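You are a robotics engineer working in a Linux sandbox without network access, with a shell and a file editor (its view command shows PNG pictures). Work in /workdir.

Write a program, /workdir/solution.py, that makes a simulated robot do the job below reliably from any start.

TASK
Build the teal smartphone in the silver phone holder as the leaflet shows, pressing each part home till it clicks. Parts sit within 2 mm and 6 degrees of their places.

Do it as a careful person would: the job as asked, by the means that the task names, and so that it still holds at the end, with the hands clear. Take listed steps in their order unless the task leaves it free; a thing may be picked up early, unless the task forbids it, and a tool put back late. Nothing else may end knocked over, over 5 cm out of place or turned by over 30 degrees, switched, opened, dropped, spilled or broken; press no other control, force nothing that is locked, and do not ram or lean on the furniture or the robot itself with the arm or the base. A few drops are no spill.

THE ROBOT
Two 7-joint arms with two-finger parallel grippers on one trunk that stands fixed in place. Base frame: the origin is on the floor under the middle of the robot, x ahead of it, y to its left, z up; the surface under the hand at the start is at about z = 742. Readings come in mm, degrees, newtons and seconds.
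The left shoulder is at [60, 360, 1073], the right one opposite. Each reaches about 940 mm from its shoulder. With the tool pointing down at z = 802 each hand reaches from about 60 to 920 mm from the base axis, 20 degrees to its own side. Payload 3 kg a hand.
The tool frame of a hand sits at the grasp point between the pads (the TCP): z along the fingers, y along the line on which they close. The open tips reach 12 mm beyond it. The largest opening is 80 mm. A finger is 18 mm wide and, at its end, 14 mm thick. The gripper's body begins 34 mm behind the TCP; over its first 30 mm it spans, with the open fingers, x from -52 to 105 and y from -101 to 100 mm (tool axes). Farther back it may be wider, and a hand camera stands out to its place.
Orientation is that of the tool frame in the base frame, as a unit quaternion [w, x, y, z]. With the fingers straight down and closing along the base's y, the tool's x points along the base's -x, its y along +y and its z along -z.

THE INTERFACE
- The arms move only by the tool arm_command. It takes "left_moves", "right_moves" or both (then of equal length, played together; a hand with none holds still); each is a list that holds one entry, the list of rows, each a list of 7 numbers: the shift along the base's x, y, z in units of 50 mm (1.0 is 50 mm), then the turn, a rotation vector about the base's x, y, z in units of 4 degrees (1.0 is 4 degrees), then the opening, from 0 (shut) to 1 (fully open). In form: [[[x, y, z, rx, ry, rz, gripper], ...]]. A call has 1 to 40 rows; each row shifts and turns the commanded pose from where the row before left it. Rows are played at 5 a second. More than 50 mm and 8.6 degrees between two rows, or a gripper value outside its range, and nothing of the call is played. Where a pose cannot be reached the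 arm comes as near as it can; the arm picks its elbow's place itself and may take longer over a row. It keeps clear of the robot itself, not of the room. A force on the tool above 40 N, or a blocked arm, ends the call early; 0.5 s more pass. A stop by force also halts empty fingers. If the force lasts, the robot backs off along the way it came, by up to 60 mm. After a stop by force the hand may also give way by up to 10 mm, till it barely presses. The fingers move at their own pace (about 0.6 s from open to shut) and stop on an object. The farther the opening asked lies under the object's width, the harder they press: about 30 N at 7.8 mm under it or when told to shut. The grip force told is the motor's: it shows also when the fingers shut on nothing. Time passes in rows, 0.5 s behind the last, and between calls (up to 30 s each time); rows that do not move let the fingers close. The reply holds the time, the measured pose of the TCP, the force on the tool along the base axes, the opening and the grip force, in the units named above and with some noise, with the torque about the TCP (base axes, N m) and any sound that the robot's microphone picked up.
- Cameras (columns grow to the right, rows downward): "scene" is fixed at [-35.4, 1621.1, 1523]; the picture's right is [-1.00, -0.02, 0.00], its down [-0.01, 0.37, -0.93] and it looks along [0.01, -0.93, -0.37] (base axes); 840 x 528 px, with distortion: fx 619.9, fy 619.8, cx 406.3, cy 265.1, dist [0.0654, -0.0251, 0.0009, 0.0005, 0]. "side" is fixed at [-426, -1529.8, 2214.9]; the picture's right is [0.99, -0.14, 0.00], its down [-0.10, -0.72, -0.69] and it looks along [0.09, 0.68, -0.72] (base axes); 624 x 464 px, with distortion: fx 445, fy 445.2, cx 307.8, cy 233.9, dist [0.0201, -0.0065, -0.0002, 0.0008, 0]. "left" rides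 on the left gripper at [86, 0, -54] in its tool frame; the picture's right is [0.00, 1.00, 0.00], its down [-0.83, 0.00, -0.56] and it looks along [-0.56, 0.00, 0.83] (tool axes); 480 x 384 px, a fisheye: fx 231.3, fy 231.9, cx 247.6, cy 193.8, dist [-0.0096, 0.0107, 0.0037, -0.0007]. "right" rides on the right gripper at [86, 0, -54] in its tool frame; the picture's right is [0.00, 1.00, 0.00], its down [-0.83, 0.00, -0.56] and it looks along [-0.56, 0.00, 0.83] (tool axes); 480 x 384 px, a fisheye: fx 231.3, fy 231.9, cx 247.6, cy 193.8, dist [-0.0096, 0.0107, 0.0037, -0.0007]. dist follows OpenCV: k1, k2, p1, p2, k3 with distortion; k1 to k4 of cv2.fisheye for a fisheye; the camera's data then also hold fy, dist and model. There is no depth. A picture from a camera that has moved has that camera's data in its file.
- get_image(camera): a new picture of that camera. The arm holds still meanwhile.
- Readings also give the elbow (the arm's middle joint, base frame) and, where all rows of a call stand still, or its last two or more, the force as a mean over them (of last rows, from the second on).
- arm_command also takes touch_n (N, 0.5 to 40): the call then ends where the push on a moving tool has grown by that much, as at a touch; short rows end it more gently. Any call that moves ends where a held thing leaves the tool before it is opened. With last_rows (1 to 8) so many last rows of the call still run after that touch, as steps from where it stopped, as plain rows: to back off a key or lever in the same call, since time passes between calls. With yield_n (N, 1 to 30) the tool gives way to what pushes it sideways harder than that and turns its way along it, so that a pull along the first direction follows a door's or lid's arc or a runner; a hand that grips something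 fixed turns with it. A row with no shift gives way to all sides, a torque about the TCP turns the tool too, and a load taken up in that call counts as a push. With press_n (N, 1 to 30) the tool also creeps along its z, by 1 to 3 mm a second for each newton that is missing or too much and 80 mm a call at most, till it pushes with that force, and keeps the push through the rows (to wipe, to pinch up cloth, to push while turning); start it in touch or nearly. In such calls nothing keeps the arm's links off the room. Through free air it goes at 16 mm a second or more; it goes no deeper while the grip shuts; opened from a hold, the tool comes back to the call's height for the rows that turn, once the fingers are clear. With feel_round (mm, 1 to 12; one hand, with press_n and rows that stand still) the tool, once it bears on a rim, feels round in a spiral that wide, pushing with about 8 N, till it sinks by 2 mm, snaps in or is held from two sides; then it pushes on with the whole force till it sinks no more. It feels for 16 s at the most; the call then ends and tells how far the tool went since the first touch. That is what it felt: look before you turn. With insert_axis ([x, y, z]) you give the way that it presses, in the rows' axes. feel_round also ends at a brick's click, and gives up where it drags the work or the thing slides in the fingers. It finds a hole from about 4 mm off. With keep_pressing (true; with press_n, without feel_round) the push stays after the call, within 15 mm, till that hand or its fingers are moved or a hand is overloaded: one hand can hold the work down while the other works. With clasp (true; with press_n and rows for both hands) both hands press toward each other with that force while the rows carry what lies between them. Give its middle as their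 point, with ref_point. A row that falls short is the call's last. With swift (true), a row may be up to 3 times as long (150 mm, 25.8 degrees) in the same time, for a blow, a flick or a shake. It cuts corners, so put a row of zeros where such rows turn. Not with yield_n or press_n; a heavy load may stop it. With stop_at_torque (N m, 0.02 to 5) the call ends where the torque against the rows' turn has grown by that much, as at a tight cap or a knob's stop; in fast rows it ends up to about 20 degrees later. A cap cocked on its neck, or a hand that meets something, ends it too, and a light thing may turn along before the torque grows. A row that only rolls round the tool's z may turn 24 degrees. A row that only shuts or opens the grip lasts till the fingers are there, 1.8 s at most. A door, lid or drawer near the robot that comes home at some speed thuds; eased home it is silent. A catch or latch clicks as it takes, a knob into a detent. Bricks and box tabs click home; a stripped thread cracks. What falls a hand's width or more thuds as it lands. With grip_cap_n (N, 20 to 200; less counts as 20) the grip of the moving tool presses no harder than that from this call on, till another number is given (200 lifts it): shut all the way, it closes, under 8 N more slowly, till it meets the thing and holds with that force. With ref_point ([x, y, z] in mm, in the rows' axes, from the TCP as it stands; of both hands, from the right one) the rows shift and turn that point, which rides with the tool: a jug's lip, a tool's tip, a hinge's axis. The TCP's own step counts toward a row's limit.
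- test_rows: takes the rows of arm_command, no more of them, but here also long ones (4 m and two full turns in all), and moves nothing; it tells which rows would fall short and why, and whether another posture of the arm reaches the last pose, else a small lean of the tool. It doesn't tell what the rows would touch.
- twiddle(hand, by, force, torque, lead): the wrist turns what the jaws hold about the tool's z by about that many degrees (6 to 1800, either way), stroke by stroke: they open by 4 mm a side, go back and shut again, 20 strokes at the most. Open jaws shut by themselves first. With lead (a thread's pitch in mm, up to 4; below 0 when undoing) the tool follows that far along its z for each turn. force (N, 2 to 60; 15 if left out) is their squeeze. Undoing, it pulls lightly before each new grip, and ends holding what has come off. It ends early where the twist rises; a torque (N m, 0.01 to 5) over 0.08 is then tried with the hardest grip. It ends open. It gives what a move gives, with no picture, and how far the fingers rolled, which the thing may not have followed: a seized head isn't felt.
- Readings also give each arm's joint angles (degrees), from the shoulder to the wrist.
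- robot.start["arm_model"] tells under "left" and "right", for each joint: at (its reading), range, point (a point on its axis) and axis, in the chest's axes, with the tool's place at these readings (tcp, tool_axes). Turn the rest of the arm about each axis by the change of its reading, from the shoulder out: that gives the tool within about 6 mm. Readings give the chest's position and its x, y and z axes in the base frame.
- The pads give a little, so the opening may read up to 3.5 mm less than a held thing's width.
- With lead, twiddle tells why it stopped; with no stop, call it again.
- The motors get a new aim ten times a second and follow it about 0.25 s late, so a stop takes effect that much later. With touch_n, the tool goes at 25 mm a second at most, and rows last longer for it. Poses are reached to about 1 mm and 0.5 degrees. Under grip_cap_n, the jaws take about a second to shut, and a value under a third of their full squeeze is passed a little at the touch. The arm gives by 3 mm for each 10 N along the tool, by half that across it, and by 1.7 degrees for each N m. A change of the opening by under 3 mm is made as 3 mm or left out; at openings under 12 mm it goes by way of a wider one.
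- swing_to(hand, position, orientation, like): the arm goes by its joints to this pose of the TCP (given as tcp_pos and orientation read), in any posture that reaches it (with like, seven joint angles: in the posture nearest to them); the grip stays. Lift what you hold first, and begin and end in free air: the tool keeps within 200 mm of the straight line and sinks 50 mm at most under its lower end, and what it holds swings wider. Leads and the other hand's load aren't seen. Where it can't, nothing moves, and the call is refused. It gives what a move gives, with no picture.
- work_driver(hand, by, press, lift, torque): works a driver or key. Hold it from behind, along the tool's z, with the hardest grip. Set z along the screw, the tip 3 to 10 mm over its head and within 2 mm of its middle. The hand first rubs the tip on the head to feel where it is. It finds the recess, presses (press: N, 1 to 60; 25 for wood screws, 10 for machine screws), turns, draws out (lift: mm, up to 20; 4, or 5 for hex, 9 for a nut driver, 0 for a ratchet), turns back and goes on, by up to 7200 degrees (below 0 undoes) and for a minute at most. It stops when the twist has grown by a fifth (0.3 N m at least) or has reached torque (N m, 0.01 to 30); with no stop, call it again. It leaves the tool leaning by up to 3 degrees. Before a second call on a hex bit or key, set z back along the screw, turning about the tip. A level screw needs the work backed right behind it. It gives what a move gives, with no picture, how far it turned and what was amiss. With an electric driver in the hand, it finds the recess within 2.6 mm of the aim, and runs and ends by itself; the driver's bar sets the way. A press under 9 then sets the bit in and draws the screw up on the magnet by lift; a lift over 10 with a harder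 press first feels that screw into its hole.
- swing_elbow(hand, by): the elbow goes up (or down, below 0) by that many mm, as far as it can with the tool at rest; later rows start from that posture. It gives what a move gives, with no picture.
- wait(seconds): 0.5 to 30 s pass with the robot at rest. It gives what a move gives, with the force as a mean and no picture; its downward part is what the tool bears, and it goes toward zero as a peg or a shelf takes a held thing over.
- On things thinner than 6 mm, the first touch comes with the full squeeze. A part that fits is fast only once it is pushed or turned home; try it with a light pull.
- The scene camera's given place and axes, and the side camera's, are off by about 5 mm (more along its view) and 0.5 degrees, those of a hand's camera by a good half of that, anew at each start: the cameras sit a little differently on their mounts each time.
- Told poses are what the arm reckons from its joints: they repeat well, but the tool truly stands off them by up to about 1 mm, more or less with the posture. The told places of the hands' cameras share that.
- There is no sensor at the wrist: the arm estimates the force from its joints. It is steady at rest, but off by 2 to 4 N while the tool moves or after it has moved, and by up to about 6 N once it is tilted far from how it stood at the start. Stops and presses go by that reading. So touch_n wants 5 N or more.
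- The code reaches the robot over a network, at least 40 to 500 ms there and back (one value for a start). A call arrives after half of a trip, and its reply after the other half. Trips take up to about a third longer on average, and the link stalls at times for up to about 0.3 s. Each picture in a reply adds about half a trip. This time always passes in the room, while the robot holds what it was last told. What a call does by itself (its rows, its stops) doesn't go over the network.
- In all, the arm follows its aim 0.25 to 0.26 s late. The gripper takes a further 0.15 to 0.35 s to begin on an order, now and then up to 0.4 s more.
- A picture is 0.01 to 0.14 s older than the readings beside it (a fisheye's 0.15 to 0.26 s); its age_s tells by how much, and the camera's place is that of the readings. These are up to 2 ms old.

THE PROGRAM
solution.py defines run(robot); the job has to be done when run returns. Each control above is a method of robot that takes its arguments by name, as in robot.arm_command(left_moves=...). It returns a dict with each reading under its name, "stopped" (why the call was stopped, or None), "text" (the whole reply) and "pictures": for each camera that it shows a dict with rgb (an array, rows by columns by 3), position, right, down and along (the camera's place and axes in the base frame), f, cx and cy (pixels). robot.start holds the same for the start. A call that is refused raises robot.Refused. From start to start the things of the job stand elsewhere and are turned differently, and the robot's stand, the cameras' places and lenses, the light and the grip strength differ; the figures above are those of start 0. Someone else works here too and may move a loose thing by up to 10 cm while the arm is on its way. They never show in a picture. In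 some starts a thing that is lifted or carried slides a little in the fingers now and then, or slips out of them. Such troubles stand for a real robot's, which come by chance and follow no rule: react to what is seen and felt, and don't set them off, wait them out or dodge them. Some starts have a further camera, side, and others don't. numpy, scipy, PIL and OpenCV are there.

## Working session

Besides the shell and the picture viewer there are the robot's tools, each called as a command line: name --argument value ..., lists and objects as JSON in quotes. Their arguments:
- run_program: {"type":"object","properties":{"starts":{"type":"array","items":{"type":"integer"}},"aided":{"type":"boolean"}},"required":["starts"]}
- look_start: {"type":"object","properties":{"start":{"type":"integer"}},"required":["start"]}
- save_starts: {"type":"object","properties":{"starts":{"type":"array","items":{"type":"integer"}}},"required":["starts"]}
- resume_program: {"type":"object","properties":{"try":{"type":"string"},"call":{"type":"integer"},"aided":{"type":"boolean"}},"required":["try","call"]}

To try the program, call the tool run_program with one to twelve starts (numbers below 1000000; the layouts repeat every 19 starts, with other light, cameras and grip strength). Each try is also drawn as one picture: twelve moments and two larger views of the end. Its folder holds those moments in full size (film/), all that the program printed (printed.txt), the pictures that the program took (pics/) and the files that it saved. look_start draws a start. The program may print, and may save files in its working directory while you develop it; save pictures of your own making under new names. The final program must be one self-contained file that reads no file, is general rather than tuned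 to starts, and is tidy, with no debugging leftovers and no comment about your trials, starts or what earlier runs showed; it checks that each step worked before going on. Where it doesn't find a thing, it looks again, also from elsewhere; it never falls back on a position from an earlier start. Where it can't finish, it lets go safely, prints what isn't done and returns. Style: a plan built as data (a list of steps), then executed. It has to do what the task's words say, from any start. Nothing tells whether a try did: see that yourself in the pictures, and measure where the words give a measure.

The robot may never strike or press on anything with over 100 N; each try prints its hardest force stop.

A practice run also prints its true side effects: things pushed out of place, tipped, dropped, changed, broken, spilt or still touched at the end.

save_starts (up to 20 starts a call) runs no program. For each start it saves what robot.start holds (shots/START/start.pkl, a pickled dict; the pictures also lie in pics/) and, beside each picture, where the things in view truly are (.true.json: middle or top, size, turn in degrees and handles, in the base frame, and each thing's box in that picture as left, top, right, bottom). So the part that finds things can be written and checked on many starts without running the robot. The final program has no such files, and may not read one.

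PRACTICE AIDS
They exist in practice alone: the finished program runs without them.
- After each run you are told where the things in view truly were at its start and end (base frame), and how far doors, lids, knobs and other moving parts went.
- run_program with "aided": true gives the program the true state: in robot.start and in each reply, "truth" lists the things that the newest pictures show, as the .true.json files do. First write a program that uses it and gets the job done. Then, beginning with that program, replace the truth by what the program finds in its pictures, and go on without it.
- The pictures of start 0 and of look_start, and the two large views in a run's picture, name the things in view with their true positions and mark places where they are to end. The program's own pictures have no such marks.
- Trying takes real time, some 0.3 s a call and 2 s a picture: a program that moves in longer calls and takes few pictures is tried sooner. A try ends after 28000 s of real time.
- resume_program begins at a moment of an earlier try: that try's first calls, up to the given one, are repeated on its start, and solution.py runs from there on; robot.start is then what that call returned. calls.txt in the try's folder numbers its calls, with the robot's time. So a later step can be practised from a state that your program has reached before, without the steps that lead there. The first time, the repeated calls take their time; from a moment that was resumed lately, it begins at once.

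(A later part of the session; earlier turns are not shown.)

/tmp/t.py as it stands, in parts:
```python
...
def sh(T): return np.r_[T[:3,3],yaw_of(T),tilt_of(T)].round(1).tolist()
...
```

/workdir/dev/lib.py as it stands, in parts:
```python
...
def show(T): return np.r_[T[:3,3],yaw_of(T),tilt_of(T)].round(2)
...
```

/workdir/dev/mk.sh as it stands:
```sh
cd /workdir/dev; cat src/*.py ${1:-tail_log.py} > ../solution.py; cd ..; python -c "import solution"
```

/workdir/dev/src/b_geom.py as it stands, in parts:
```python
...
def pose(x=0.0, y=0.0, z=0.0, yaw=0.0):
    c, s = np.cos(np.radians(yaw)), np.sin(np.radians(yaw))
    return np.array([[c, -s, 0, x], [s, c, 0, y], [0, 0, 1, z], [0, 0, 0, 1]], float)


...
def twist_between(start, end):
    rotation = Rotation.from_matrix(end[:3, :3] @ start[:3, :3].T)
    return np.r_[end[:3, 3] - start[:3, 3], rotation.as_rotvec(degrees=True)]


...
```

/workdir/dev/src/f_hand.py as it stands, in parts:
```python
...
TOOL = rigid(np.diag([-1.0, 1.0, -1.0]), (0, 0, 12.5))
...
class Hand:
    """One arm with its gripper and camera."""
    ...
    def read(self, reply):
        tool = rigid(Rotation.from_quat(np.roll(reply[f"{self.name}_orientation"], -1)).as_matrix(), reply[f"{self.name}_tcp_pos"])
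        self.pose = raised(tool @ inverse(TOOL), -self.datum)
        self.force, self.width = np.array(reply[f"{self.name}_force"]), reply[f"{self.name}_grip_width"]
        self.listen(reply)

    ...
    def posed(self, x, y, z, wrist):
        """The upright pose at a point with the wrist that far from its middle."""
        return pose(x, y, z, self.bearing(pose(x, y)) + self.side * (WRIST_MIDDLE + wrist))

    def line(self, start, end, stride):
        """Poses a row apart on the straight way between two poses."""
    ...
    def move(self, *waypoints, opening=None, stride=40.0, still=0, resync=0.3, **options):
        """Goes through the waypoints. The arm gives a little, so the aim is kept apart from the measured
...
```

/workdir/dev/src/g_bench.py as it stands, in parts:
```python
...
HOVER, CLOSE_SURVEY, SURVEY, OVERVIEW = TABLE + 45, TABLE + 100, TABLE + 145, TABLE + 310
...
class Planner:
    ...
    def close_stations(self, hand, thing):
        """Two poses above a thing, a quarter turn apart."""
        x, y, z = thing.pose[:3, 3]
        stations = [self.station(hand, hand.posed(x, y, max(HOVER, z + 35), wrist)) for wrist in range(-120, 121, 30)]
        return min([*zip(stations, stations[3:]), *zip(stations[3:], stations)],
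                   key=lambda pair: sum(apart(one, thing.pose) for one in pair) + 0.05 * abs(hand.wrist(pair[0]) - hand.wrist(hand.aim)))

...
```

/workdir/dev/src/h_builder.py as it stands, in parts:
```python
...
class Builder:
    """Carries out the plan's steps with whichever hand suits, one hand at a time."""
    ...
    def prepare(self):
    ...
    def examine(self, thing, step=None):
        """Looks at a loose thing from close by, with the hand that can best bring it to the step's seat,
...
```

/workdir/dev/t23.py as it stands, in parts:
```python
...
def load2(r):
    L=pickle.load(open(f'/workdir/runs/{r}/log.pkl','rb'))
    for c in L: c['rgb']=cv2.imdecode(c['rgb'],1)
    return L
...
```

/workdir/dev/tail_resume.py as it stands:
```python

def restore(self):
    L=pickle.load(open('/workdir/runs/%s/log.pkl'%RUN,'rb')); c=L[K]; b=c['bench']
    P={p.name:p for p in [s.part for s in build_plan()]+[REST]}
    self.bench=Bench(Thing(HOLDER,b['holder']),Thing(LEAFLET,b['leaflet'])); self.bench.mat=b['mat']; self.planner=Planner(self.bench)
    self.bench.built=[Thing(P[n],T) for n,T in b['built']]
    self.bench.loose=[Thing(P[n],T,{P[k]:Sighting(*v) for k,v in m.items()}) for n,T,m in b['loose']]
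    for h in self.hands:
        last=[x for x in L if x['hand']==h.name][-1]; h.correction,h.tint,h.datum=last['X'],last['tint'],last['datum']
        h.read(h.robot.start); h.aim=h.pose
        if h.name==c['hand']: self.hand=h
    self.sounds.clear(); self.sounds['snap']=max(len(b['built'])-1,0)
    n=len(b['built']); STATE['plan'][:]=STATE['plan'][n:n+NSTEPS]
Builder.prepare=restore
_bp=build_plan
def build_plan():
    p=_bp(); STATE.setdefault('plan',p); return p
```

View /workdir/runs/021_start13/film.png

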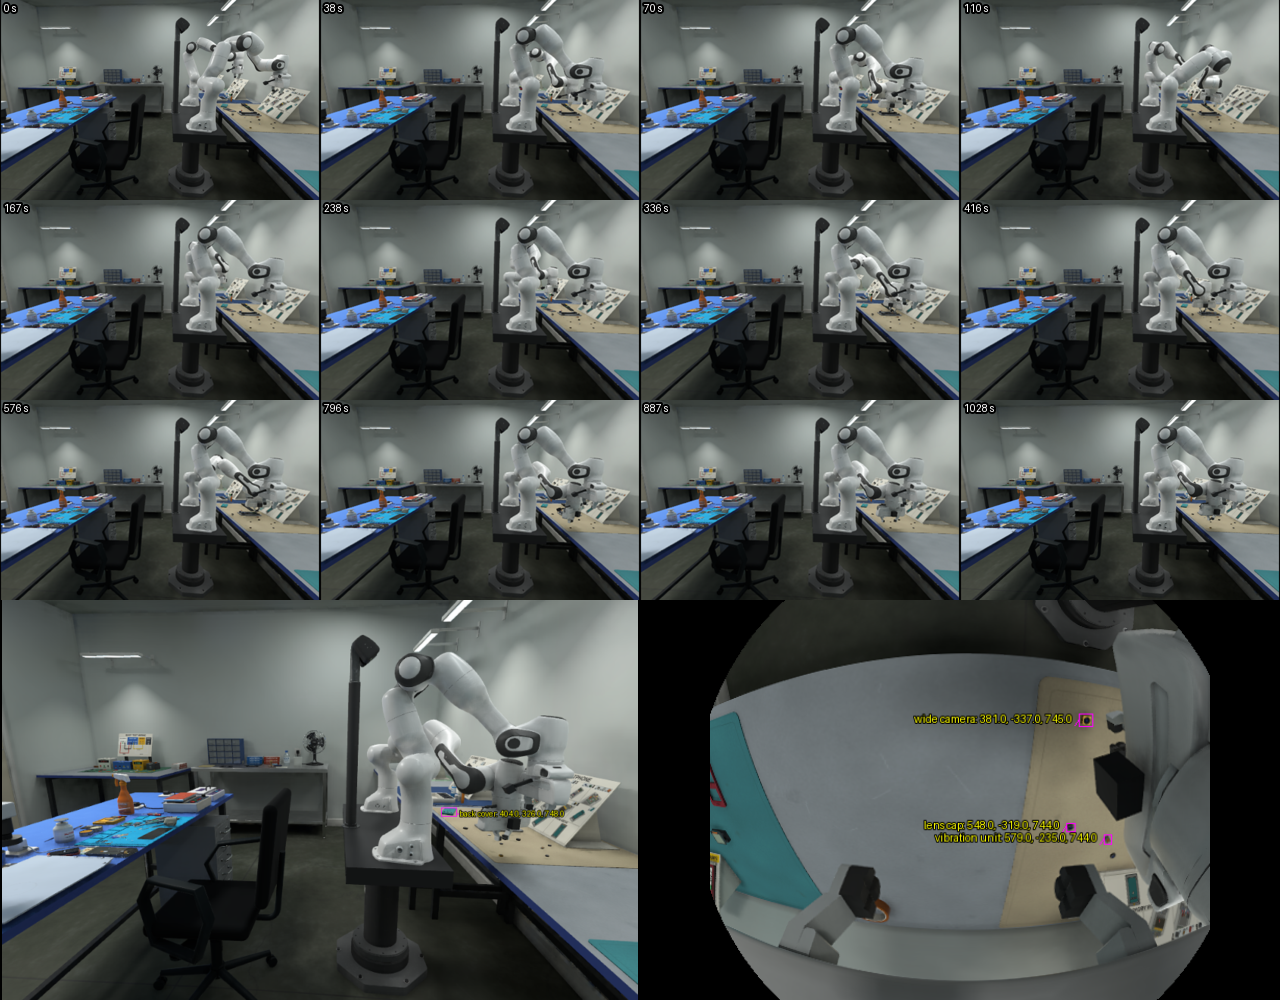

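```bash
cd /workdir; sed -n '/^125 ==/,$p' runs/021_start4/events.txt | cut -c1-200 | head -30; tail -22 runs/021_start4/calls.txt; cd dev; python - <<'E'
from t23 import *
L=load2('021_start4'); c=L[-1]; print(len(L),[(n,show(T)) for n,T,m in c['bench']['loose']]); print(c['bench']['mat'].reshape(-1,2).tolist())
for c in L[-4:]: print(c['hand'],show(c['H']))
E
```

```text
125 == lens cap t 1578.6 real 1247 n 967
127   measure left lens c > lens cap True [0.11, 1.75, 0.0] [357.6, -288.5, 742.0, -12.4, 0.0] ([356.0, -289.0], 742.0, 6.0, 0)
127    sink 9.0/-0 8.3/-1 6.7/-0 5.8/1 4.6/0 3.8/1 3.8/3 3.7/6 xy [-0.3 -0.1] F [-1.  2.]
127   pick lens cap cost 0.7 hold [-0.3, 1.0, 1.3, -75.0, 0.0] seatyaw 0 12 20.0 w 10.2
129    phone [-0.48  0.2   0.17] [-0.22 -0.56  0.02]
129    sink 3.6/0 2.6/1 1.6/1 0.6/1 -0.1/1 xy [ 0.1 -0.3] F [-1.  3.]
131    phone [ 0.26  0.27 -0.12] [-0.06 -0.46 -0.32]
131   measure left lens c > lens cap True [0.0, 1.59, 0.12] ('SEAT', [-0.5, 0.1, 2.6, 80.3, 0.1], 'off 0.50') ([577.0, -64.0], 771.0, 7.0, 0)
131   press [-1.5, 0.0, 3.8, -0.0, 0.0] 0
131    sink 5.7/0 4.9/2 4.9/3 4.8/5 4.6/8 4.3/12 3.1/12snap xy [0.3 0. ] F [0. 2.]
131 == lens cap t 1667.8 real 1319 n 1024
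131   ! move the right hand fell short of its aim
131   ! move the right hand fell short of its aim
131   ! move the right hand fell short of its aim
131   ! move the right hand fell short of its aim
131   ! move the right hand fell short of its aim
131   ! move the right hand fell short of its aim
131   ! move the right hand fell short of its aim
131   ! move the right hand fell short of its aim
131   ! move the right hand fell short of its aim
131   ! move the right hand fell short of its aim
131   ! move the right hand fell short of its aim
131   ! move the right hand fell short of its aim
131   ! move the right hand fell short of its aim
131   ! move the right hand fell short of its aim
1164 1690.9 s arm_command
1165 1691.9 s arm_command
1166 1694.1 s arm_command
1167 1695.0 s arm_command
1168 1697.2 s arm_command
1169 1698.1 s arm_command
1170 1700.3 s arm_command
1171 1701.2 s arm_command
1172 1703.4 s arm_command
1173 1704.3 s arm_command
1174 1706.5 s arm_command
1175 1707.4 s arm_command
1176 1709.7 s arm_command
1177 1710.6 s arm_command
1178 1712.8 s arm_command
1179 1713.7 s arm_command
1180 1715.9 s arm_command
1181 1716.8 s arm_command
1182 1719.0 s arm_command
1183 1719.9 s arm_command
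1184 1722.3 s arm_command
1185 1723.4 s arm_command
131 [('board rest', array([621.7 , 121.94, 742.  ,  85.99,   0.  ])), ('lens cap', array([577.46, -63.5 , 770.5 , -15.32,   0.16])), ('fingerprint reader', array([ 591.69, -332.46,  742.  ,  -21.58,    0.  ])), ('lens cap', array([ 328.5 , -443.72,  742.  ,  -13.48,    0.  ]))]
[[868.0502319335938, 333.3350524902344], [815.5502319335938, 335.8350524902344], [345.5502624511719, 335.8350524902344], [340.5502624511719, 333.3350524902344], [338.0502624511719, 328.3350524902344], [338.0502624511719, -486.6649475097656], [343.0502624511719, -491.6649475097656], [353.0502624511719, -494.1649475097656], [863.0502319335938, -494.1649475097656], [868.0502319335938, -491.6649475097656]]
left [ 357.5  -287.2   742.9   -87.25    0.  ]
left [578.36 -61.6  787.2  -90.32   0.16]
left [576.7  -64.   806.2  -84.09   0.  ]
left [577.2  -62.98 805.     5.84   0.11]
```

View /workdir/runs/021_start4/film.png

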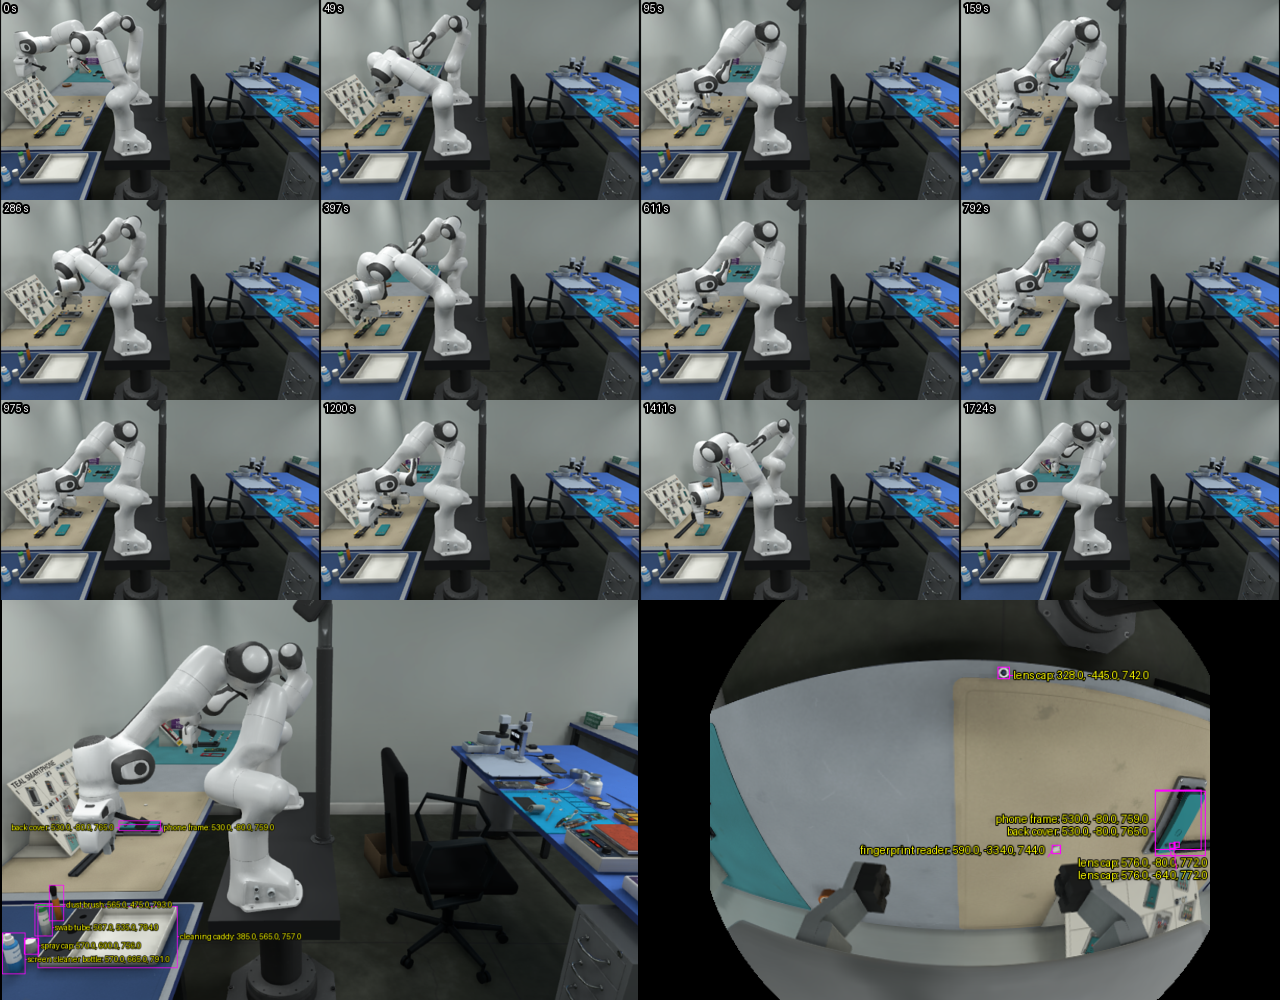

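```bash
cd /workdir/dev; cat > x3.py <<'E'
def run(robot):
    b=Builder(robot); print({k:[j['range'] for j in v['joints']] if 'joints' in v else v for k,v in robot.start['arm_model'].items()})
    for h in b.hands: h.move(pose(400,h.side*580,SURVEY+60))
    h=b.hands[1]; h.move(pose(450,-400,SURVEY+60)); h.move(pose(450,-400,HOVER+10)); first=True
    def test(*ps):
        ps=[h.aim,*ps]; poses=[h.aim]
        for a,c in zip(ps,ps[1:]): poses+=h.line(a,c,40)
        rows=[[*map(float,twist_between(a@TOOL,c@TOOL)/np.repeat([50,4],3)),1.] for a,c in zip(poses,poses[1:])]
        return robot.test_rows(right_moves=[rows[:40]])
    r=test(pose(328,-444,947)); print(r)
    r=test(pose(400,-444,847)); print(r)
    for z in (743,787,842,887,947,1050):
        for y in (-480,-360,-240):
            out=[]
            for w in (-120,-60,0,60,120):
                best=None
                for d in range(380,199,-20):
                    if d<=abs(y+360): break
                    x=60+np.sqrt(d*d-(y+360)**2); t=test(h.posed(450,y,z,w),h.posed(x,y,z,w))['text']
                    if 'short' in t and 'no row' not in t.lower() and 'none' not in t.lower(): break
                    best=d
                out.append(best)
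            print(z,y,out,t[:150].replace('\n',' '),flush=True)
E
cd ..; sh dev/mk.sh x3.py
```

```text
(no output)
```

run_program --starts '[4]' --aided true

```text
start 4: the program ran to its end; ended at 174 s after 805 calls; force stops 0; side effects: none; picture: runs/026_start4/film.png
truly, at the start (base frame, mm): phone frame middle [369.0, 19.0, 745.0], turned -165.0 degrees; main board middle [620.0, 120.0, 756.0], turned -94.0 degrees; charging board middle [515.0, 16.0, 745.0], turned -177.0 degrees; processor shield middle [434.0, -253.0, 744.0], turned 177.0 degrees; radio shield middle [551.0, -390.0, 744.0], turned 108.0 degrees; earpiece middle [467.0, 27.0, 745.0], turned -111.0 degrees; main camera middle [461.0, -378.0, 745.0], turned 83.0 degrees; wide camera middle [485.0, -214.0, 745.0], turned 137.0 degrees; zoom camera middle [656.0, -74.0, 745.0], turned 7.0 degrees; loudspeaker middle [379.0, -149.0, 745.0], turned 87.0 degrees; vibration unit middle [656.0, -110.0, 744.0], turned 54.0 degrees; headphone port middle [449.0, -337.0, 745.0], turned -52.0 degrees; slim battery middle [626.0, 210.0, 756.0], turned -94.0 degrees; back cover middle [500.0, 157.0, 748.0], turned 2.0 degrees; lens cap middle [572.0, -163.0, 744.0], turned 45.0 degrees; lens cap middle [356.0, -289.0, 744.0], turned 6.0 degrees
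truly, at the end (base frame, mm): phone frame middle [369.0, 19.0, 745.0], turned -165.0 degrees; main board middle [620.0, 120.0, 756.0], turned -94.0 degrees; charging board middle [515.0, 16.0, 745.0], turned -177.0 degrees; processor shield middle [434.0, -253.0, 744.0], turned 177.0 degrees; radio shield middle [551.0, -390.0, 744.0], turned 108.0 degrees; earpiece middle [467.0, 27.0, 745.0], turned -111.0 degrees; main camera middle [461.0, -378.0, 745.0], turned 83.0 degrees; wide camera middle [485.0, -214.0, 745.0], turned 137.0 degrees; zoom camera middle [656.0, -74.0, 745.0], turned 7.0 degrees; loudspeaker middle [379.0, -149.0, 745.0], turned 87.0 degrees; vibration unit middle [656.0, -110.0, 744.0], turned 54.0 degrees; headphone port middle [449.0, -337.0, 745.0], turned -52.0 degrees; slim battery middle [626.0, 210.0, 756.0], turned -94.0 degrees; back cover middle [500.0, 157.0, 748.0], turned 2.0 degrees; lens cap middle [572.0, -163.0, 744.0], turned 45.0 degrees; lens cap middle [356.0, -289.0, 744.0], turned 6.0 degrees
t its end (1 is at the shoulder); short by 15.0 mm and 1.0 degrees; no clear posture reaches 
787 -480 [260, 240, 240, 240, 240] right hand would fall short: row 18 (row 18: the arm would meet the robot's body; short by 25.0 mm and 2.0 degrees; another posture of the arm reaches
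787 -360 [260, 240, 240, 240, 240] right hand would fall short: row 15 (row 15: joint 4 at its end (1 is at the shoulder); short by 20.0 mm and 0.0 degrees; another posture of the arm r
787 -240 [260, 240, 240, 240, 240] right hand would fall short: row 14 (row 14: joint 4 at its end (1 is at the shoulder); short by 23.0 mm and 2.0 degrees; another posture of the arm r
842 -480 [280, 260, 260, 260, 260] right hand would fall short: row 17 (row 17: joint 4 at its end (1 is at the shoulder); short by 22.0 mm and 2.0 degrees; another posture of the arm r
842 -360 [280, 260, 260, 260, 260] right hand would fall short: row 14 (row 14: joint 4 at its end (1 is at the shoulder); short by 19.0 mm and 0.0 degrees; another posture of the arm r
842 -240 [280, 260, 260, 260, 260] right hand would fall short: row 13 (row 13: joint 4 at its end (1 is at the shoulder); short by 23.0 mm and 2.0 degrees; another posture of the arm r
887 -480 [280, 260, 260, 260, 260] right hand would fall short: row 17 (row 17: joint 4 at its end (1 is at the shoulder); short by 20.0 mm and 1.0 degrees; another posture of the arm r
887 -360 [280, 260, 260, 260, 260] right hand would fall short: row 14 (row 14: joint 2, 4 at its end (1 is at the shoulder); short by 15.0 mm and 0.0 degrees; another posture of the ar
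887 -240 [280, 260, 260, 260, 260] right hand would fall short: row 13 (row 13: joint 4 at its end (1 is at the shoulder); short by 20.0 mm and 1.0 degrees; another posture of the arm r
947 -480 [240, 240, 240, 240, 240] right hand would fall short: row 18 (row 18: joint 4, 7 at its end (1 is at the shoulder); short by 31.0 mm and 2.0 degrees; no clear posture reaches 
947 -360 [260, 240, 240, 240, 240] right hand would fall short: row 15 (row 15: joint 2, 4 at its end (1 is at the shoulder); short by 15.0 mm and 0.0 degrees; no clear posture reaches 
947 -240 [260, 240, 240, 240, 240] right hand would fall short: row 14 (row 14: joint 2, 4 at its end (1 is at the shoulder); short by 18.0 mm and 1.0 degrees; no clear posture reaches 
1050 -480 [200, 200, 200, 200, 200] every row is in reach
1050 -360 [200, 200, 200, 200, 200] every row is in reach
1050 -240 [200, 200, 200, 200, 200] every row is in reach
```

```bash
cd /workdir; head -7 runs/026_start4/printed.txt | cut -c1-1500
```

```text
{'left': {'at': [19.59, 19.3, 3.16, 89.7, -1.11, 71.01, 22.99], 'range': [[-164.0, 164.0], [-99.0, 99.0], [-164.0, 164.0], [6.0, 174.0], [-164.0, 164.0], [-33.0, 179.0], [-209.0, 119.0]], 'point': [[60.0, 360.0, 0.0], [60.0, 360.0, 0.0], [158.4, 325.0, 298.2], [230.1, 294.6, 271.0], [589.9, 144.2, 224.2], [589.9, 144.2, 224.2], [670.9, 109.9, 117.2]], 'axis': [[0.0, 0.0, -1.0], [0.3353, 0.9421, 0.0], [-0.3113, 0.1108, -0.9438], [0.3838, 0.9232, -0.0182], [-0.871, 0.3685, 0.325], [0.3897, 0.921, 0.0001], [-0.0003, 0.0, 1.0]], 'slides': [False, False, False, False, False, False, False], 'tcp': [671.0, 109.9, 17.2], 'tool_axes': [[-1.0, -0.001, -0.0003], [-0.001, 1.0, 0.0], [0.0003, 0.0, -1.0]]}, 'right': {'at': [0.91, -8.73, 0.31, 135.34, 0.03, 53.39, 1.21], 'range': [[-164.0, 164.0],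 [-99.0, 99.0], [-164.0, 164.0], [6.0, 174.0], [-164.0, 164.0], [-33.0, 179.0], [-209.0, 119.0]], 'point': [[60.0, -360.0, 0.0], [60.0, -360.0, 0.0], [12.0, -360.8, 312.3], [93.6, -359.0, 324.9], [450.9, -351.6, 162.1], [450.9, -351.6, 162.1], [538.9, -349.8, 55.1]], 'axis': [[0.0, 0.0, 1.0], [-0.0159, 0.9999, 0.0], [-0.1518, -0.0024, 0.9884], [-0.0212, 0.9998, -0.0008], [0.8026, 0.0166, -0.5964], [-0.0209, 0.9998, -0.0004], [0.0001, -0.0004, -1.0]], 'slides': [False, False, False, False, False, False, False], 'tcp': [538.9, -349.8, -44.9], 'tool_axes': [[-1.0, 0.0002, -0.0001], [0.0002, 1.0, -0.0004], [0.0001, -0.0004, -1.0]]}}
{'stopped': None, 'text': 'every row is in reach', 'every row is in reach': '', 'truth': [{'name': 'phone frame', 'centre': [369.0, 19.0, 745.0], 'size': [60.0, 140.0, 6.0], 'yaw': -165.0, 'tilt': 0, 'foot_top_z': [742.0, 748.0]}, {'name': 'main board', 'centre': [620.0, 120.0, 756.0], 'size': [53.0, 41.0, 6.0], 'yaw': -94.0, 'tilt': 0, 'foot_top_z': [753.0, 759.0]}, {'name': 'charging board', 'centre': [515.0, 16.0, 745.0], 'size': [53.0, 23.0, 6.0], 'yaw': -177.0, 'tilt': 0, 'foot_top_z': [742.0, 748.0]}, {'name': 'processor shield', 'centre': [434.0, -253.0, 744.0], 'size': [16.0, 14.0, 4.0], 'yaw': 177.0, 'tilt': 0, 'foot_top_z': [742.0, 746.0]}, {'name': 'radio shield', 'centre': [551.0, -390.0, 744.0], 'size': [13.0, 14.0, 4.0], 'yaw': 108.0, 'tilt': 0, 'foot_top_z': [742.0, 746.0]}, {'name': 'earpiece', 'centre': [467.0, 27.0, 745.0], 'size': [15.0, 7.0, 6.0], 'yaw': -111.0, 'tilt': 0, 'foot_top_z': [742.0, 748.0]}, {'name': 'main camera', 'centre': [461.0, -378.0, 745.0], 'size': [13.0, 13.0, 7.0], 'yaw': 83.0, 'tilt': 0, 'foot_top_z': [742.0, 749.0]}, {'name': 'wide camera', 'centre': [485.0, -214.0, 745.0], 'size': [11.0, 11.0, 6.0], 'yaw':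 137.0, 'tilt': 0, 'foot_top_z': [742.0, 748.0]}, {'name': 'zoom camera', 'centre': [656.0, -74.0, 745.0], 'size': [11.0, 14.0, 7.0], 'yaw': 7.0, 'tilt': 0, 'foot_top_z': [742.0, 749.0]}, {'name': 'loudspeaker', 'centre': [379.0, -149.0, 745.0], 'size': [17.0, 15.0, 6.0], 'yaw': 87.0, 'tilt': 0, 'foot_top_z': [742.0, 748.0]}, {'na
{'stopped': None, 'text': 'every row is in reach', 'every row is in reach': '', 'truth': [{'name': 'phone frame', 'centre': [369.0, 19.0, 745.0], 'size': [60.0, 140.0, 6.0], 'yaw': -165.0, 'tilt': 0, 'foot_top_z': [742.0, 748.0]}, {'name': 'main board', 'centre': [620.0, 120.0, 756.0], 'size': [53.0, 41.0, 6.0], 'yaw': -94.0, 'tilt': 0, 'foot_top_z': [753.0, 759.0]}, {'name': 'charging board', 'centre': [515.0, 16.0, 745.0], 'size': [53.0, 23.0, 6.0], 'yaw': -177.0, 'tilt': 0, 'foot_top_z': [742.0, 748.0]}, {'name': 'processor shield', 'centre': [434.0, -253.0, 744.0], 'size': [16.0, 14.0, 4.0], 'yaw': 177.0, 'tilt': 0, 'foot_top_z': [742.0, 746.0]}, {'name': 'radio shield', 'centre': [551.0, -390.0, 744.0], 'size': [13.0, 14.0, 4.0], 'yaw': 108.0, 'tilt': 0, 'foot_top_z': [742.0, 746.0]}, {'name': 'earpiece', 'centre': [467.0, 27.0, 745.0], 'size': [15.0, 7.0, 6.0], 'yaw': -111.0, 'tilt': 0, 'foot_top_z': [742.0, 748.0]}, {'name': 'main camera', 'centre': [461.0, -378.0, 745.0], 'size': [13.0, 13.0, 7.0], 'yaw': 83.0, 'tilt': 0, 'foot_top_z': [742.0, 749.0]}, {'name': 'wide camera', 'centre': [485.0, -214.0, 745.0], 'size': [11.0, 11.0, 6.0], 'yaw': 137.0, 'tilt': 0, 'foot_top_z': [742.0, 748.0]}, {'name': 'zoom camera', 'centre': [656.0, -74.0, 745.0], 'size': [11.0, 14.0, 7.0], 'yaw': 7.0, 'tilt': 0, 'foot_top_z': [742.0, 749.0]}, {'name': 'loudspeaker', 'centre': [379.0, -149.0, 745.0], 'size': [17.0, 15.0, 6.0], 'yaw': 87.0, 'tilt': 0, 'foot_top_z':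 [742.0, 748.0]}, {'na
743 -480 [200, 200, 200, 220, 200] every row is in reach
743 -360 [200, 200, 200, 220, 220] right hand would fall short: row 15 (row 15: joint 4, 6 at its end (1 is at the shoulder); short by 12.0 mm and 0.0 degrees; no clear posture reaches 
743 -240 [200, 220, 200, 220, 220] right hand would fall short: row 14 (row 14: joint 4, 6 at its end (1 is at the shoulder); short by 15.0 mm and 1.0 degrees; no clear posture reaches 
787 -480 [260, 240, 240, 240, 240] right hand would fall short: row 18 (row 18: the arm would meet the robot's body; short by 25.0 mm and 2.0 degrees; another posture of the arm reaches
```

```bash
cd /workdir; awk '/get_image/{n++} n>=131' runs/021_start4/calls.txt | head -26 | tr '\n' ';'; cd dev; cat > x1.py <<'E'
RUN,K,NSTEPS='021_start4',130,0
def run(robot):
    b=Builder(robot); STATE['plan']=[]; b.prepare(); STATE['stepobj']=build_plan()[0]
    def rd(self,reply,f=Hand.read):
        f(self,reply); n=self.name; print(n,sh(self.pose),reply[n+'_joint angles'],reply[n+' joints allow a turn about the tool\'s z of'] if n+' joints allow a turn about the tool\'s z of' in reply else '',[l for l in reply['text'].split('\n') if 'short' in l or 'reach' in l])
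    Hand.read=rd
    for h in b.hands: h.read(robot.start)
    thing=b.bench.loose[-1]
    for i in range(2):
        try:
            print([sh(s) for s in b.planner.close_stations(b.hands[1],thing)])
            b.examine(thing,build_plan()[-2])
        except Setback as e: print(e)
E
cat tail_log.py tail_resume.py x1.py > /tmp/t.py; sh mk.sh /tmp/t.py
```

```text
1142 1649.6 s get_image;1143 1657.6 s arm_command;1144 1659.3 s arm_command;1145 1660.2 s arm_command;1146 1661.2 s arm_command;1147 1662.1 s arm_command;1148 1663.0 s arm_command;1149 1663.9 s arm_command;1150 1664.8 s arm_command;1151 1665.7 s arm_command;1152 1666.7 s arm_command;1153 1667.8 s arm_command;1154 1673.5 s arm_command;1155 1674.6 s arm_command;1156 1677.1 s arm_command;1157 1679.4 s arm_command;1158 1681.5 s arm_command;1159 1682.4 s arm_command;1160 1684.7 s arm_command;1161 1685.6 s arm_command;1162 1687.8 s arm_command;1163 1688.8 s arm_command;1164 1690.9 s arm_command;1165 1691.9 s arm_command;1166 1694.1 s arm_command;1167 1695.0 s arm_command;
```

resume_program --try "021_start4" --call 1153 --aided true

```text
start 4: the program ran to its end; ended at 1682 s after 6 calls; force stops 1, the hardest at 40 N; side effects: none; picture: runs/027_start4/film.png
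truly, at the start (base frame, mm): phone frame middle [369.0, 19.0, 745.0], turned -165.0 degrees; main board middle [620.0, 120.0, 756.0], turned -94.0 degrees; charging board middle [515.0, 16.0, 745.0], turned -177.0 degrees; processor shield middle [434.0, -253.0, 744.0], turned 177.0 degrees; radio shield middle [551.0, -390.0, 744.0], turned 108.0 degrees; earpiece middle [467.0, 27.0, 745.0], turned -111.0 degrees; main camera middle [461.0, -378.0, 745.0], turned 83.0 degrees; wide camera middle [485.0, -214.0, 745.0], turned 137.0 degrees; zoom camera middle [656.0, -74.0, 745.0], turned 7.0 degrees; loudspeaker middle [379.0, -149.0, 745.0], turned 87.0 degrees; vibration unit middle [656.0, -110.0, 744.0], turned 54.0 degrees; headphone port middle [449.0, -337.0, 745.0], turned -52.0 degrees; slim battery middle [626.0, 210.0, 756.0], turned -94.0 degrees; back cover middle [500.0, 157.0, 748.0], turned 2.0 degrees; lens cap middle [572.0, -163.0, 744.0], turned 45.0 degrees; lens cap middle [356.0, -289.0, 744.0], turned 6.0 degrees
truly, at the end (base frame, mm): phone frame middle [530.0, -80.0, 759.0], turned -90.0 degrees; main board middle [566.0, -80.0, 762.0], turned -90.0 degrees; charging board middle [475.0, -80.0, 762.0], turned -90.0 degrees; processor shield middle [555.0, -64.0, 763.0], turned -92.0 degrees; radio shield middle [555.0, -96.0, 763.0], turned 90.0 degrees; earpiece middle [592.0, -80.0, 762.0], turned -90.0 degrees; main camera middle [576.0, -64.0, 764.0], turned 90.0 degrees; wide camera middle [576.0, -80.0, 764.0], turned 89.0 degrees; zoom camera middle [576.0, -96.0, 764.0], turned 89.0 degrees; loudspeaker middle [475.0, -65.0, 764.0], turned 90.0 degrees; vibration unit middle [475.0, -89.0, 763.0], turned 91.0 degrees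; headphone port middle [475.0, -100.0, 763.0], turned -90.0 degrees; slim battery middle [516.0, -80.0, 762.0], turned -89.0 degrees; back cover middle [530.0, -80.0, 765.0], turned -90.0 degrees; lens cap middle [576.0, -80.0, 772.0], turned 44.0 degrees; lens cap middle [576.0, -64.0, 772.0], turned 7.0 degrees
left [577.3, -60.7, 787.3, -90.6, 0.5] [1.1, 54.6, 44.6, 95.6, -47.5, 51.0, -25.1] [190.0, -200.0] []
right [400.2, -480.1, 946.6, 0.2, 0.2] [-140.5, 43.5, 117.3, 157.2, -46.7, 57.0, 14.9]  []
[[328.5, -443.7, 787.0, -2.3, 0.0], [328.5, -443.7, 787.0, -92.3, 0.0]]
left [400.8, 480.0, 946.8, -0.2, 0.2] [-59.0, -29.4, 43.0, 159.4, 27.5, 46.3, -39.9] [230.0, -180.0] []
left [400.9, 479.9, 946.8, -0.3, 0.3] [-59.0, -29.4, 43.1, 159.4, 27.5, 46.2, -39.9] [230.0, -180.0] []
right [328.5, -443.6, 947.0, -2.6, 0.3] [-148.9, 63.0, 123.2, 169.5, -53.2, 69.0, 24.4] [100.0, -90.0] []
right [328.8, -443.5, 856.2, -2.5, 0.2] [-152.8, 30.8, 118.6, 173.6, -53.3, 34.3, 20.0] [100.0, 0.0] ["right hand out of reach, approached as far as the arm can: row 3 (row 3: the arm would meet the robot's body; short by 29.0 mm and 0.0 degrees)"]
the right hand fell short of its aim
[[328.5, -443.7, 787.0, -2.3, 0.0], [328.5, -443.7, 787.0, -92.3, 0.0]]
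right [328.4, -443.7, 856.2, -2.1, 0.1] [-152.6, 31.0, 118.2, 173.6, -53.3, 34.4, 19.4] [100.0, 0.0] []
right [328.4, -443.6, 856.2, -2.2, 0.1] [-152.7, 31.0, 118.2, 173.6, -53.3, 34.4, 19.4] [100.0, 0.0] ["right hand out of reach, approached as far as the arm can: row 1 (row 1: the arm would meet the robot's body; short by 35.0 mm and 0.0 degrees)"]
the right hand fell short of its aim
```

```bash
cd /workdir; grep -vE '^[0-9]+ +(phone|press|datum)' runs/021_start16/events.txt | grep -v '! move\|! sink\|! settle' | cut -c1-215 | awk '$1>=98' | grep -v 'sink' | head -120
```

```text
99   measure right wide c > wide camera True [0.0, 1.69, 0.11] ('SEAT', [-0.1, -0.1, 1.3, 89.9, 0.1], 'off 0.11') ([576.0, -180.0], 762.0, -89.0, 0)
99 == main camera t 990.7 real 834 n 606
101   measure right main c > main camera True [0.21, 1.66, 0.0] [669.9, -505.2, 742.0, 7.7, 0.0] ([669.0, -505.0], 742.0, 7.0, 0)
101   pick main camera cost 1.7 hold [3.2, 0.0, 3.7, 0.0, 0.0] seatyaw 180 13.0 21.0 w 11.9
105   measure right main c > main camera True [-4.32, 1.66, 0.16] ('SEAT', [-0.2, 0.4, 1.2, 176.6, 0.1], 'off 0.49') ([577.0, -164.0], 762.0, 91.0, 0)
105 == zoom camera t 1074.3 real 886 n 664
107   measure right zoom c > zoom camera True [1.72, 0.67, 0.0] [638.3, -365.0, 742.0, 51.9, 0.0] ([637.0, -366.0], 742.0, -129.0, 0)
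107   pick zoom camera cost 1.6 hold [-3.2, 0.0, 3.7, 0.0, 0.0] seatyaw 180 14.0 22.0 w 13.0
111   measure right zoom c > zoom camera True [1.61, 0.8, 0.21] ('SEAT', [-0.2, 0.6, 1.3, -179.3, 0.1], 'off 0.59') ([578.0, -196.0], 762.0, -89.0, 0)
111 == loudspeaker t 1159.9 real 935 n 727
113   measure right loudsp > loudspeaker True [1.63, 0.53, 0.0] [490.4, -348.5, 742.0, 110.7, 0.0] ([489.0, -349.0], 742.0, 110.0, 0)
113   pick loudspeaker cost 0.0 hold [0.0, 0.0, 1.3, 0.0, 0.0] seatyaw 180 15.0 23.0 w 13.7
117   measure right loudsp > loudspeaker True [1.64, 0.54, 0.37] ('SEAT', [-0.2, -0.2, 1.5, -179.2, 0.3], 'off 0.29') ([476.0, -165.0], 762.0, 92.0, 0)
117 == vibration unit t 1245.9 real 1009 n 786
119   gather [('vibrat', 570.0, -256.0, 1.58)]
119   measure right vibrat > radio shield False [0.12, 0.24, 0.47] [569.5, -253.2, 743.1, -173.3, 0.0] ([556.0, -196.0], 761.0, 93.0, 0)
123   seek vibration unit [598.2, -142.1, 757.9, 89.4, 0.4] [([569.0, -257.0], 742.0, 96.0, 0)]
125   measure right vibrat > vibration unit False [1.18, 0.49, 1.64] [597.8, -139.9, 757.2, 91.6, 0.4] ([569.0, -257.0], 742.0, 96.0, 0)
129   gather [('earpie', 836.0, -605.0, 0.55)]
129   seek vibration unit [571.9, -256.1, 742.6, 97.6, 0.0] [([569.0, -257.0], 742.0, 96.0, 0)]
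131   measure right vibrat > vibration unit True [1.29, 0.14, 0.0] [570.4, -255.7, 742.0, 97.2, 0.0] ([569.0, -257.0], 742.0, 96.0, 0)
131   ! grasp the fingers did not close on it squarely
133   measure right vibrat > vibration unit True [1.77, 1.76, 0.0] [570.7, -254.9, 742.0, 54.7, 0.0] ([569.0, -256.0], 742.0, 52.0, 0)
133   pick vibration unit cost 2.3 hold [-5.2, 3.0, 0.4, -30.0, 0.0] seatyaw False 16.1 24.1 w 13.7
133   put down [393.5, -281.2, 787.1, 58.4, 0.2]
135   measure right vibrat > vibration unit True [1.73, 0.16, 0.0] [395.5, -275.4, 742.0, 86.8, 0.0] ([395.0, -276.0], 742.0, 86.0, 0)
135   pick vibration unit cost 1.0 hold [-4.5, 0.0, 1.3, 0.0, 0.0] seatyaw 180 14.0 22.0 w 13.0
139   measure right vibrat > vibration unit True [1.66, 0.43, 0.33] ('SEAT', [0.0, -0.1, 1.4, -179.6, 0.2], 'off 0.09') ([476.0, -189.0], 762.0, 90.0, 0)
139 == headphone port t 1482.0 real 1220 n 919
141   measure right headph > headphone port True [1.62, 0.15, 0.0] [564.7, -109.7, 742.0, 114.3, 0.0] ([563.0, -111.0], 742.0, 114.0, 0)
141   ! grasp the fingers did not close on it squarely
143   measure right headph > headphone port True [1.65, 0.16, 0.0] [566.8, -110.2, 742.0, 112.9, 0.0] ([565.0, -111.0], 742.0, 113.0, 0)
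143   ! grasp the fingers did not close on it squarely
145   measure right headph > headphone port True [1.71, -0.12, 0.0] [567.3, -110.5, 742.0, 113.8, 0.0] ([566.0, -112.0], 742.0, 113.0, 0)
145   ! grasp the fingers did not close on it squarely
147   measure right headph > headphone port False [-1.28, -0.5, -0.45] [562.9, -113.9, 742.3, -154.3, 0.0] ([561.0, -123.0], 742.0, 121.0, 0)
151   seek headphone port [613.9, -181.9, 747.0, 136.4, 0.5] [([561.0, -123.0], 742.0, 121.0, 0)]
153   measure right headph > headphone port False [0.55, 0.5, 0.5] [613.9, -181.9, 747.0, 136.4, 0.5] ([561.0, -123.0], 742.0, 121.0, 0)
157   seek headphone port [563.2, -123.4, 742.0, 123.0, 0.0] [([561.0, -123.0], 742.0, 121.0, 0)]
159   measure right headph > headphone port True [1.4, 0.12, 0.18] [562.9, -122.6, 742.0, 121.4, 0.0] ([561.0, -123.0], 742.0, 121.0, 0)
159   pick headphone port cost 5.5 hold [2.6, -1.5, 0.4, -30.0, 0.0] seatyaw False 14.8 22.8 w 12.6
159   put down [551.0, -59.3, 786.7, 121.8, 0.1]
161   measure right headph > headphone port True [1.75, 0.04, 0.0] [552.7, -60.7, 742.0, 152.5, 0.0] ([551.0, -62.0], 742.0, 152.0, 0)
161   pick headphone port cost 0.6 hold [-4.5, 0.0, 1.3, 0.0, 0.0] seatyaw 180 13.0 21.0 w 11.9
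163   slide 1
165   measure right headph > headphone port True [1.62, 0.47, 0.75] ('SEAT', [-0.1, 0.2, 1.7, 179.1, 0.2], 'off 0.23') ([475.0, -199.0], 762.0, 90.0, 0)
165 == battery t 1778.8 real 1477 n 1090
167   measure right batter > battery True [0.75, 0.96, -0.02] [624.7, 57.9, 754.6, -79.1, 0.0] ([623.0, 57.0], 753.0, -80.0, 0)
167   pick battery cost 0.8 hold [0.0, 0.0, 2.6, 90.0, 0.0] seatyaw 90 52.0 60.0 w 51.1
171   measure right batter > battery True [-3.75, 1.22, 0.35] ('SEAT', [-0.2, -0.2, 1.1, 0.2, 0.1], 'off 0.31') ([516.0, -179.0], 760.0, -90.0, 0)
171 == back cover t 1851.8 real 1537 n 1139
173   measure right back c > back cover True [0.35, 1.29, 0.0] [473.8, 161.3, 743.4, 19.0, 0.0] ([472.0, 159.0], 742.0, 18.0, 0)
173   pick back cover cost 0.2 hold [0.0, -4.0, 3.0, 90.0, 0.0] seatyaw 90 60.0 68.0 w 59.4
175   slide 1
177   measure right back c > back cover True [0.02, 1.25, -0.37] ('SEAT', [0.7, 0.3, 1.4, 0.1, 0.2], 'off 0.78') ([530.0, -180.0], 760.0, -90.0, 0)
177 == lens cap t 1942.4 real 1745 n 1195
179   measure right lens c > lens cap True [0.26, 1.83, 0.0] [535.7, -389.0, 742.0, -11.6, 0.0] ([535.0, -390.0], 742.0, -149.0, 0)
179   pick lens cap cost 0.0 hold [0.0, 0.0, 1.3, 60.0, 0.0] seatyaw 150 12 20.0 w 10.1
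183   measure right lens c > lens cap True [0.0, 1.75, 0.2] ('SEAT', [-0.2, 0.1, 2.3, 87.2, 0.3], 'off 0.25') ([577.0, -179.0], 771.0, -137.0, 0)
183 == lens cap t 2026.0 real 1831 n 1255
185   measure right lens c > lens cap True [0.22, 1.68, 0.0] [593.8, -296.8, 742.0, -21.1, 0.0] ([593.0, -298.0], 742.0, -138.0, 0)
185   pick lens cap cost 0.2 hold [0.3, 1.0, 1.3, 75.0, 0.0] seatyaw 180 12 20.0 w 10.4
186   heard thud
186   ! lay the right hand was stopped: stopped in row 5 (right hand): the held thing left the tool; the commanded pose is now the measured one
190   gather [('lens c', 616.0, -318.0, 1.01)]
190   seek lens cap [578.3, -181.0, 770.2, 1.8, 0.5] [([576.0, -179.0], 770.0, -137.0, 0), ([614.0, -317.0], 742.0, -137.0, 0), ([360.0, -208.0], 742.0, 22.0, 0)]
192   measure right lens c > lens cap True [0.47, 1.63, 0.85] [577.7, -178.6, 771.4, -9.3, 0.5] ([576.0, -179.0], 770.0, -137.0, 0)
192   ! grasp the fingers did not close on it squarely
194   measure right lens c > lens cap True [0.85, 1.61, 0.84] [578.4, -178.7, 771.3, -22.8, 0.5] ([577.0, -179.0], 770.0, -137.0, 0)
194   ! grasp the fingers did not close on it squarely
196   measure right lens c > lens cap True [-1.09, 1.61, 1.03] [578.6, -178.5, 771.3, -21.7, 0.5] ([577.0, -180.0], 770.0, -139.0, 0)
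196   ! grasp the fingers did not close on it squarely
198   measure right lens c > lens cap True [1.03, 1.61, 0.86] [578.3, -179.4, 771.6, -21.8, 0.5] ([577.0, -180.0], 770.0, -143.0, 0)
198   ! grasp the fingers did not close on it squarely
200   measure right lens c > lens cap True [-0.67, 1.46, 0.77] [578.2, -179.2, 771.5, -24.4, 0.5] ([577.0, -180.0], 770.0, -142.0, 0)
200   ! grasp the fingers did not close on it squarely
202   measure right lens c > lens cap True [0.77, 1.58, 0.94] [578.3, -178.8, 771.3, -28.1, 0.5] ([577.0, -180.0], 770.0, -142.0, 0)
202   ! grasp the fingers did not close on it squarely
204   measure right lens c > lens cap True [0.94, 1.63, 0.99] [578.6, -178.7, 771.5, -28.5, 0.5] ([577.0, -180.0], 770.0, -145.0, 0)
204   ! grasp the fingers did not close on it squarely
206   measure right lens c > lens cap True [0.99, 1.49, 1.06] [578.7, -178.6, 771.4, -29.3, 0.5] ([577.0, -179.0], 770.0, -143.0, 0)
206   ! grasp the fingers did not close on it squarely
208   measure right lens c > lens cap True [1.06, 1.63, 0.99] [578.6, -178.6, 771.5, -30.6, 0.5] ([577.0, -179.0], 770.0, -144.0, 0)
208   ! grasp the fingers did not close on it squarely
210   measure right lens c > lens cap True [0.99, 1.76, 0.94] [578.2, -178.6, 771.6, -31.2, 0.5] ([577.0, -179.0], 770.0, -143.0, 0)
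210   ! grasp the fingers did not close on it squarely
212   measure right lens c > lens cap True [0.94, 1.3, 0.97] [578.1, -178.5, 771.4, -51.2, 0.5] ([577.0, -180.0], 770.0, -141.0, 0)
212   ! grasp the fingers did not close on it squarely
214   measure right lens c > lens cap True [0.97, 1.62, 1.0] [578.6, -178.6, 771.5, -52.5, 0.5] ([577.0, -180.0], 770.0, -141.0, 0)
214   ! grasp the fingers did not close on it squarely
216   measure right lens c > lens cap True [1.0, 1.68, 1.1] [578.6, -178.6, 771.2, -59.2, 0.5] ([577.0, -180.0], 770.0, -141.0, 0)
216   ! grasp the fingers did not close on it squarely
```

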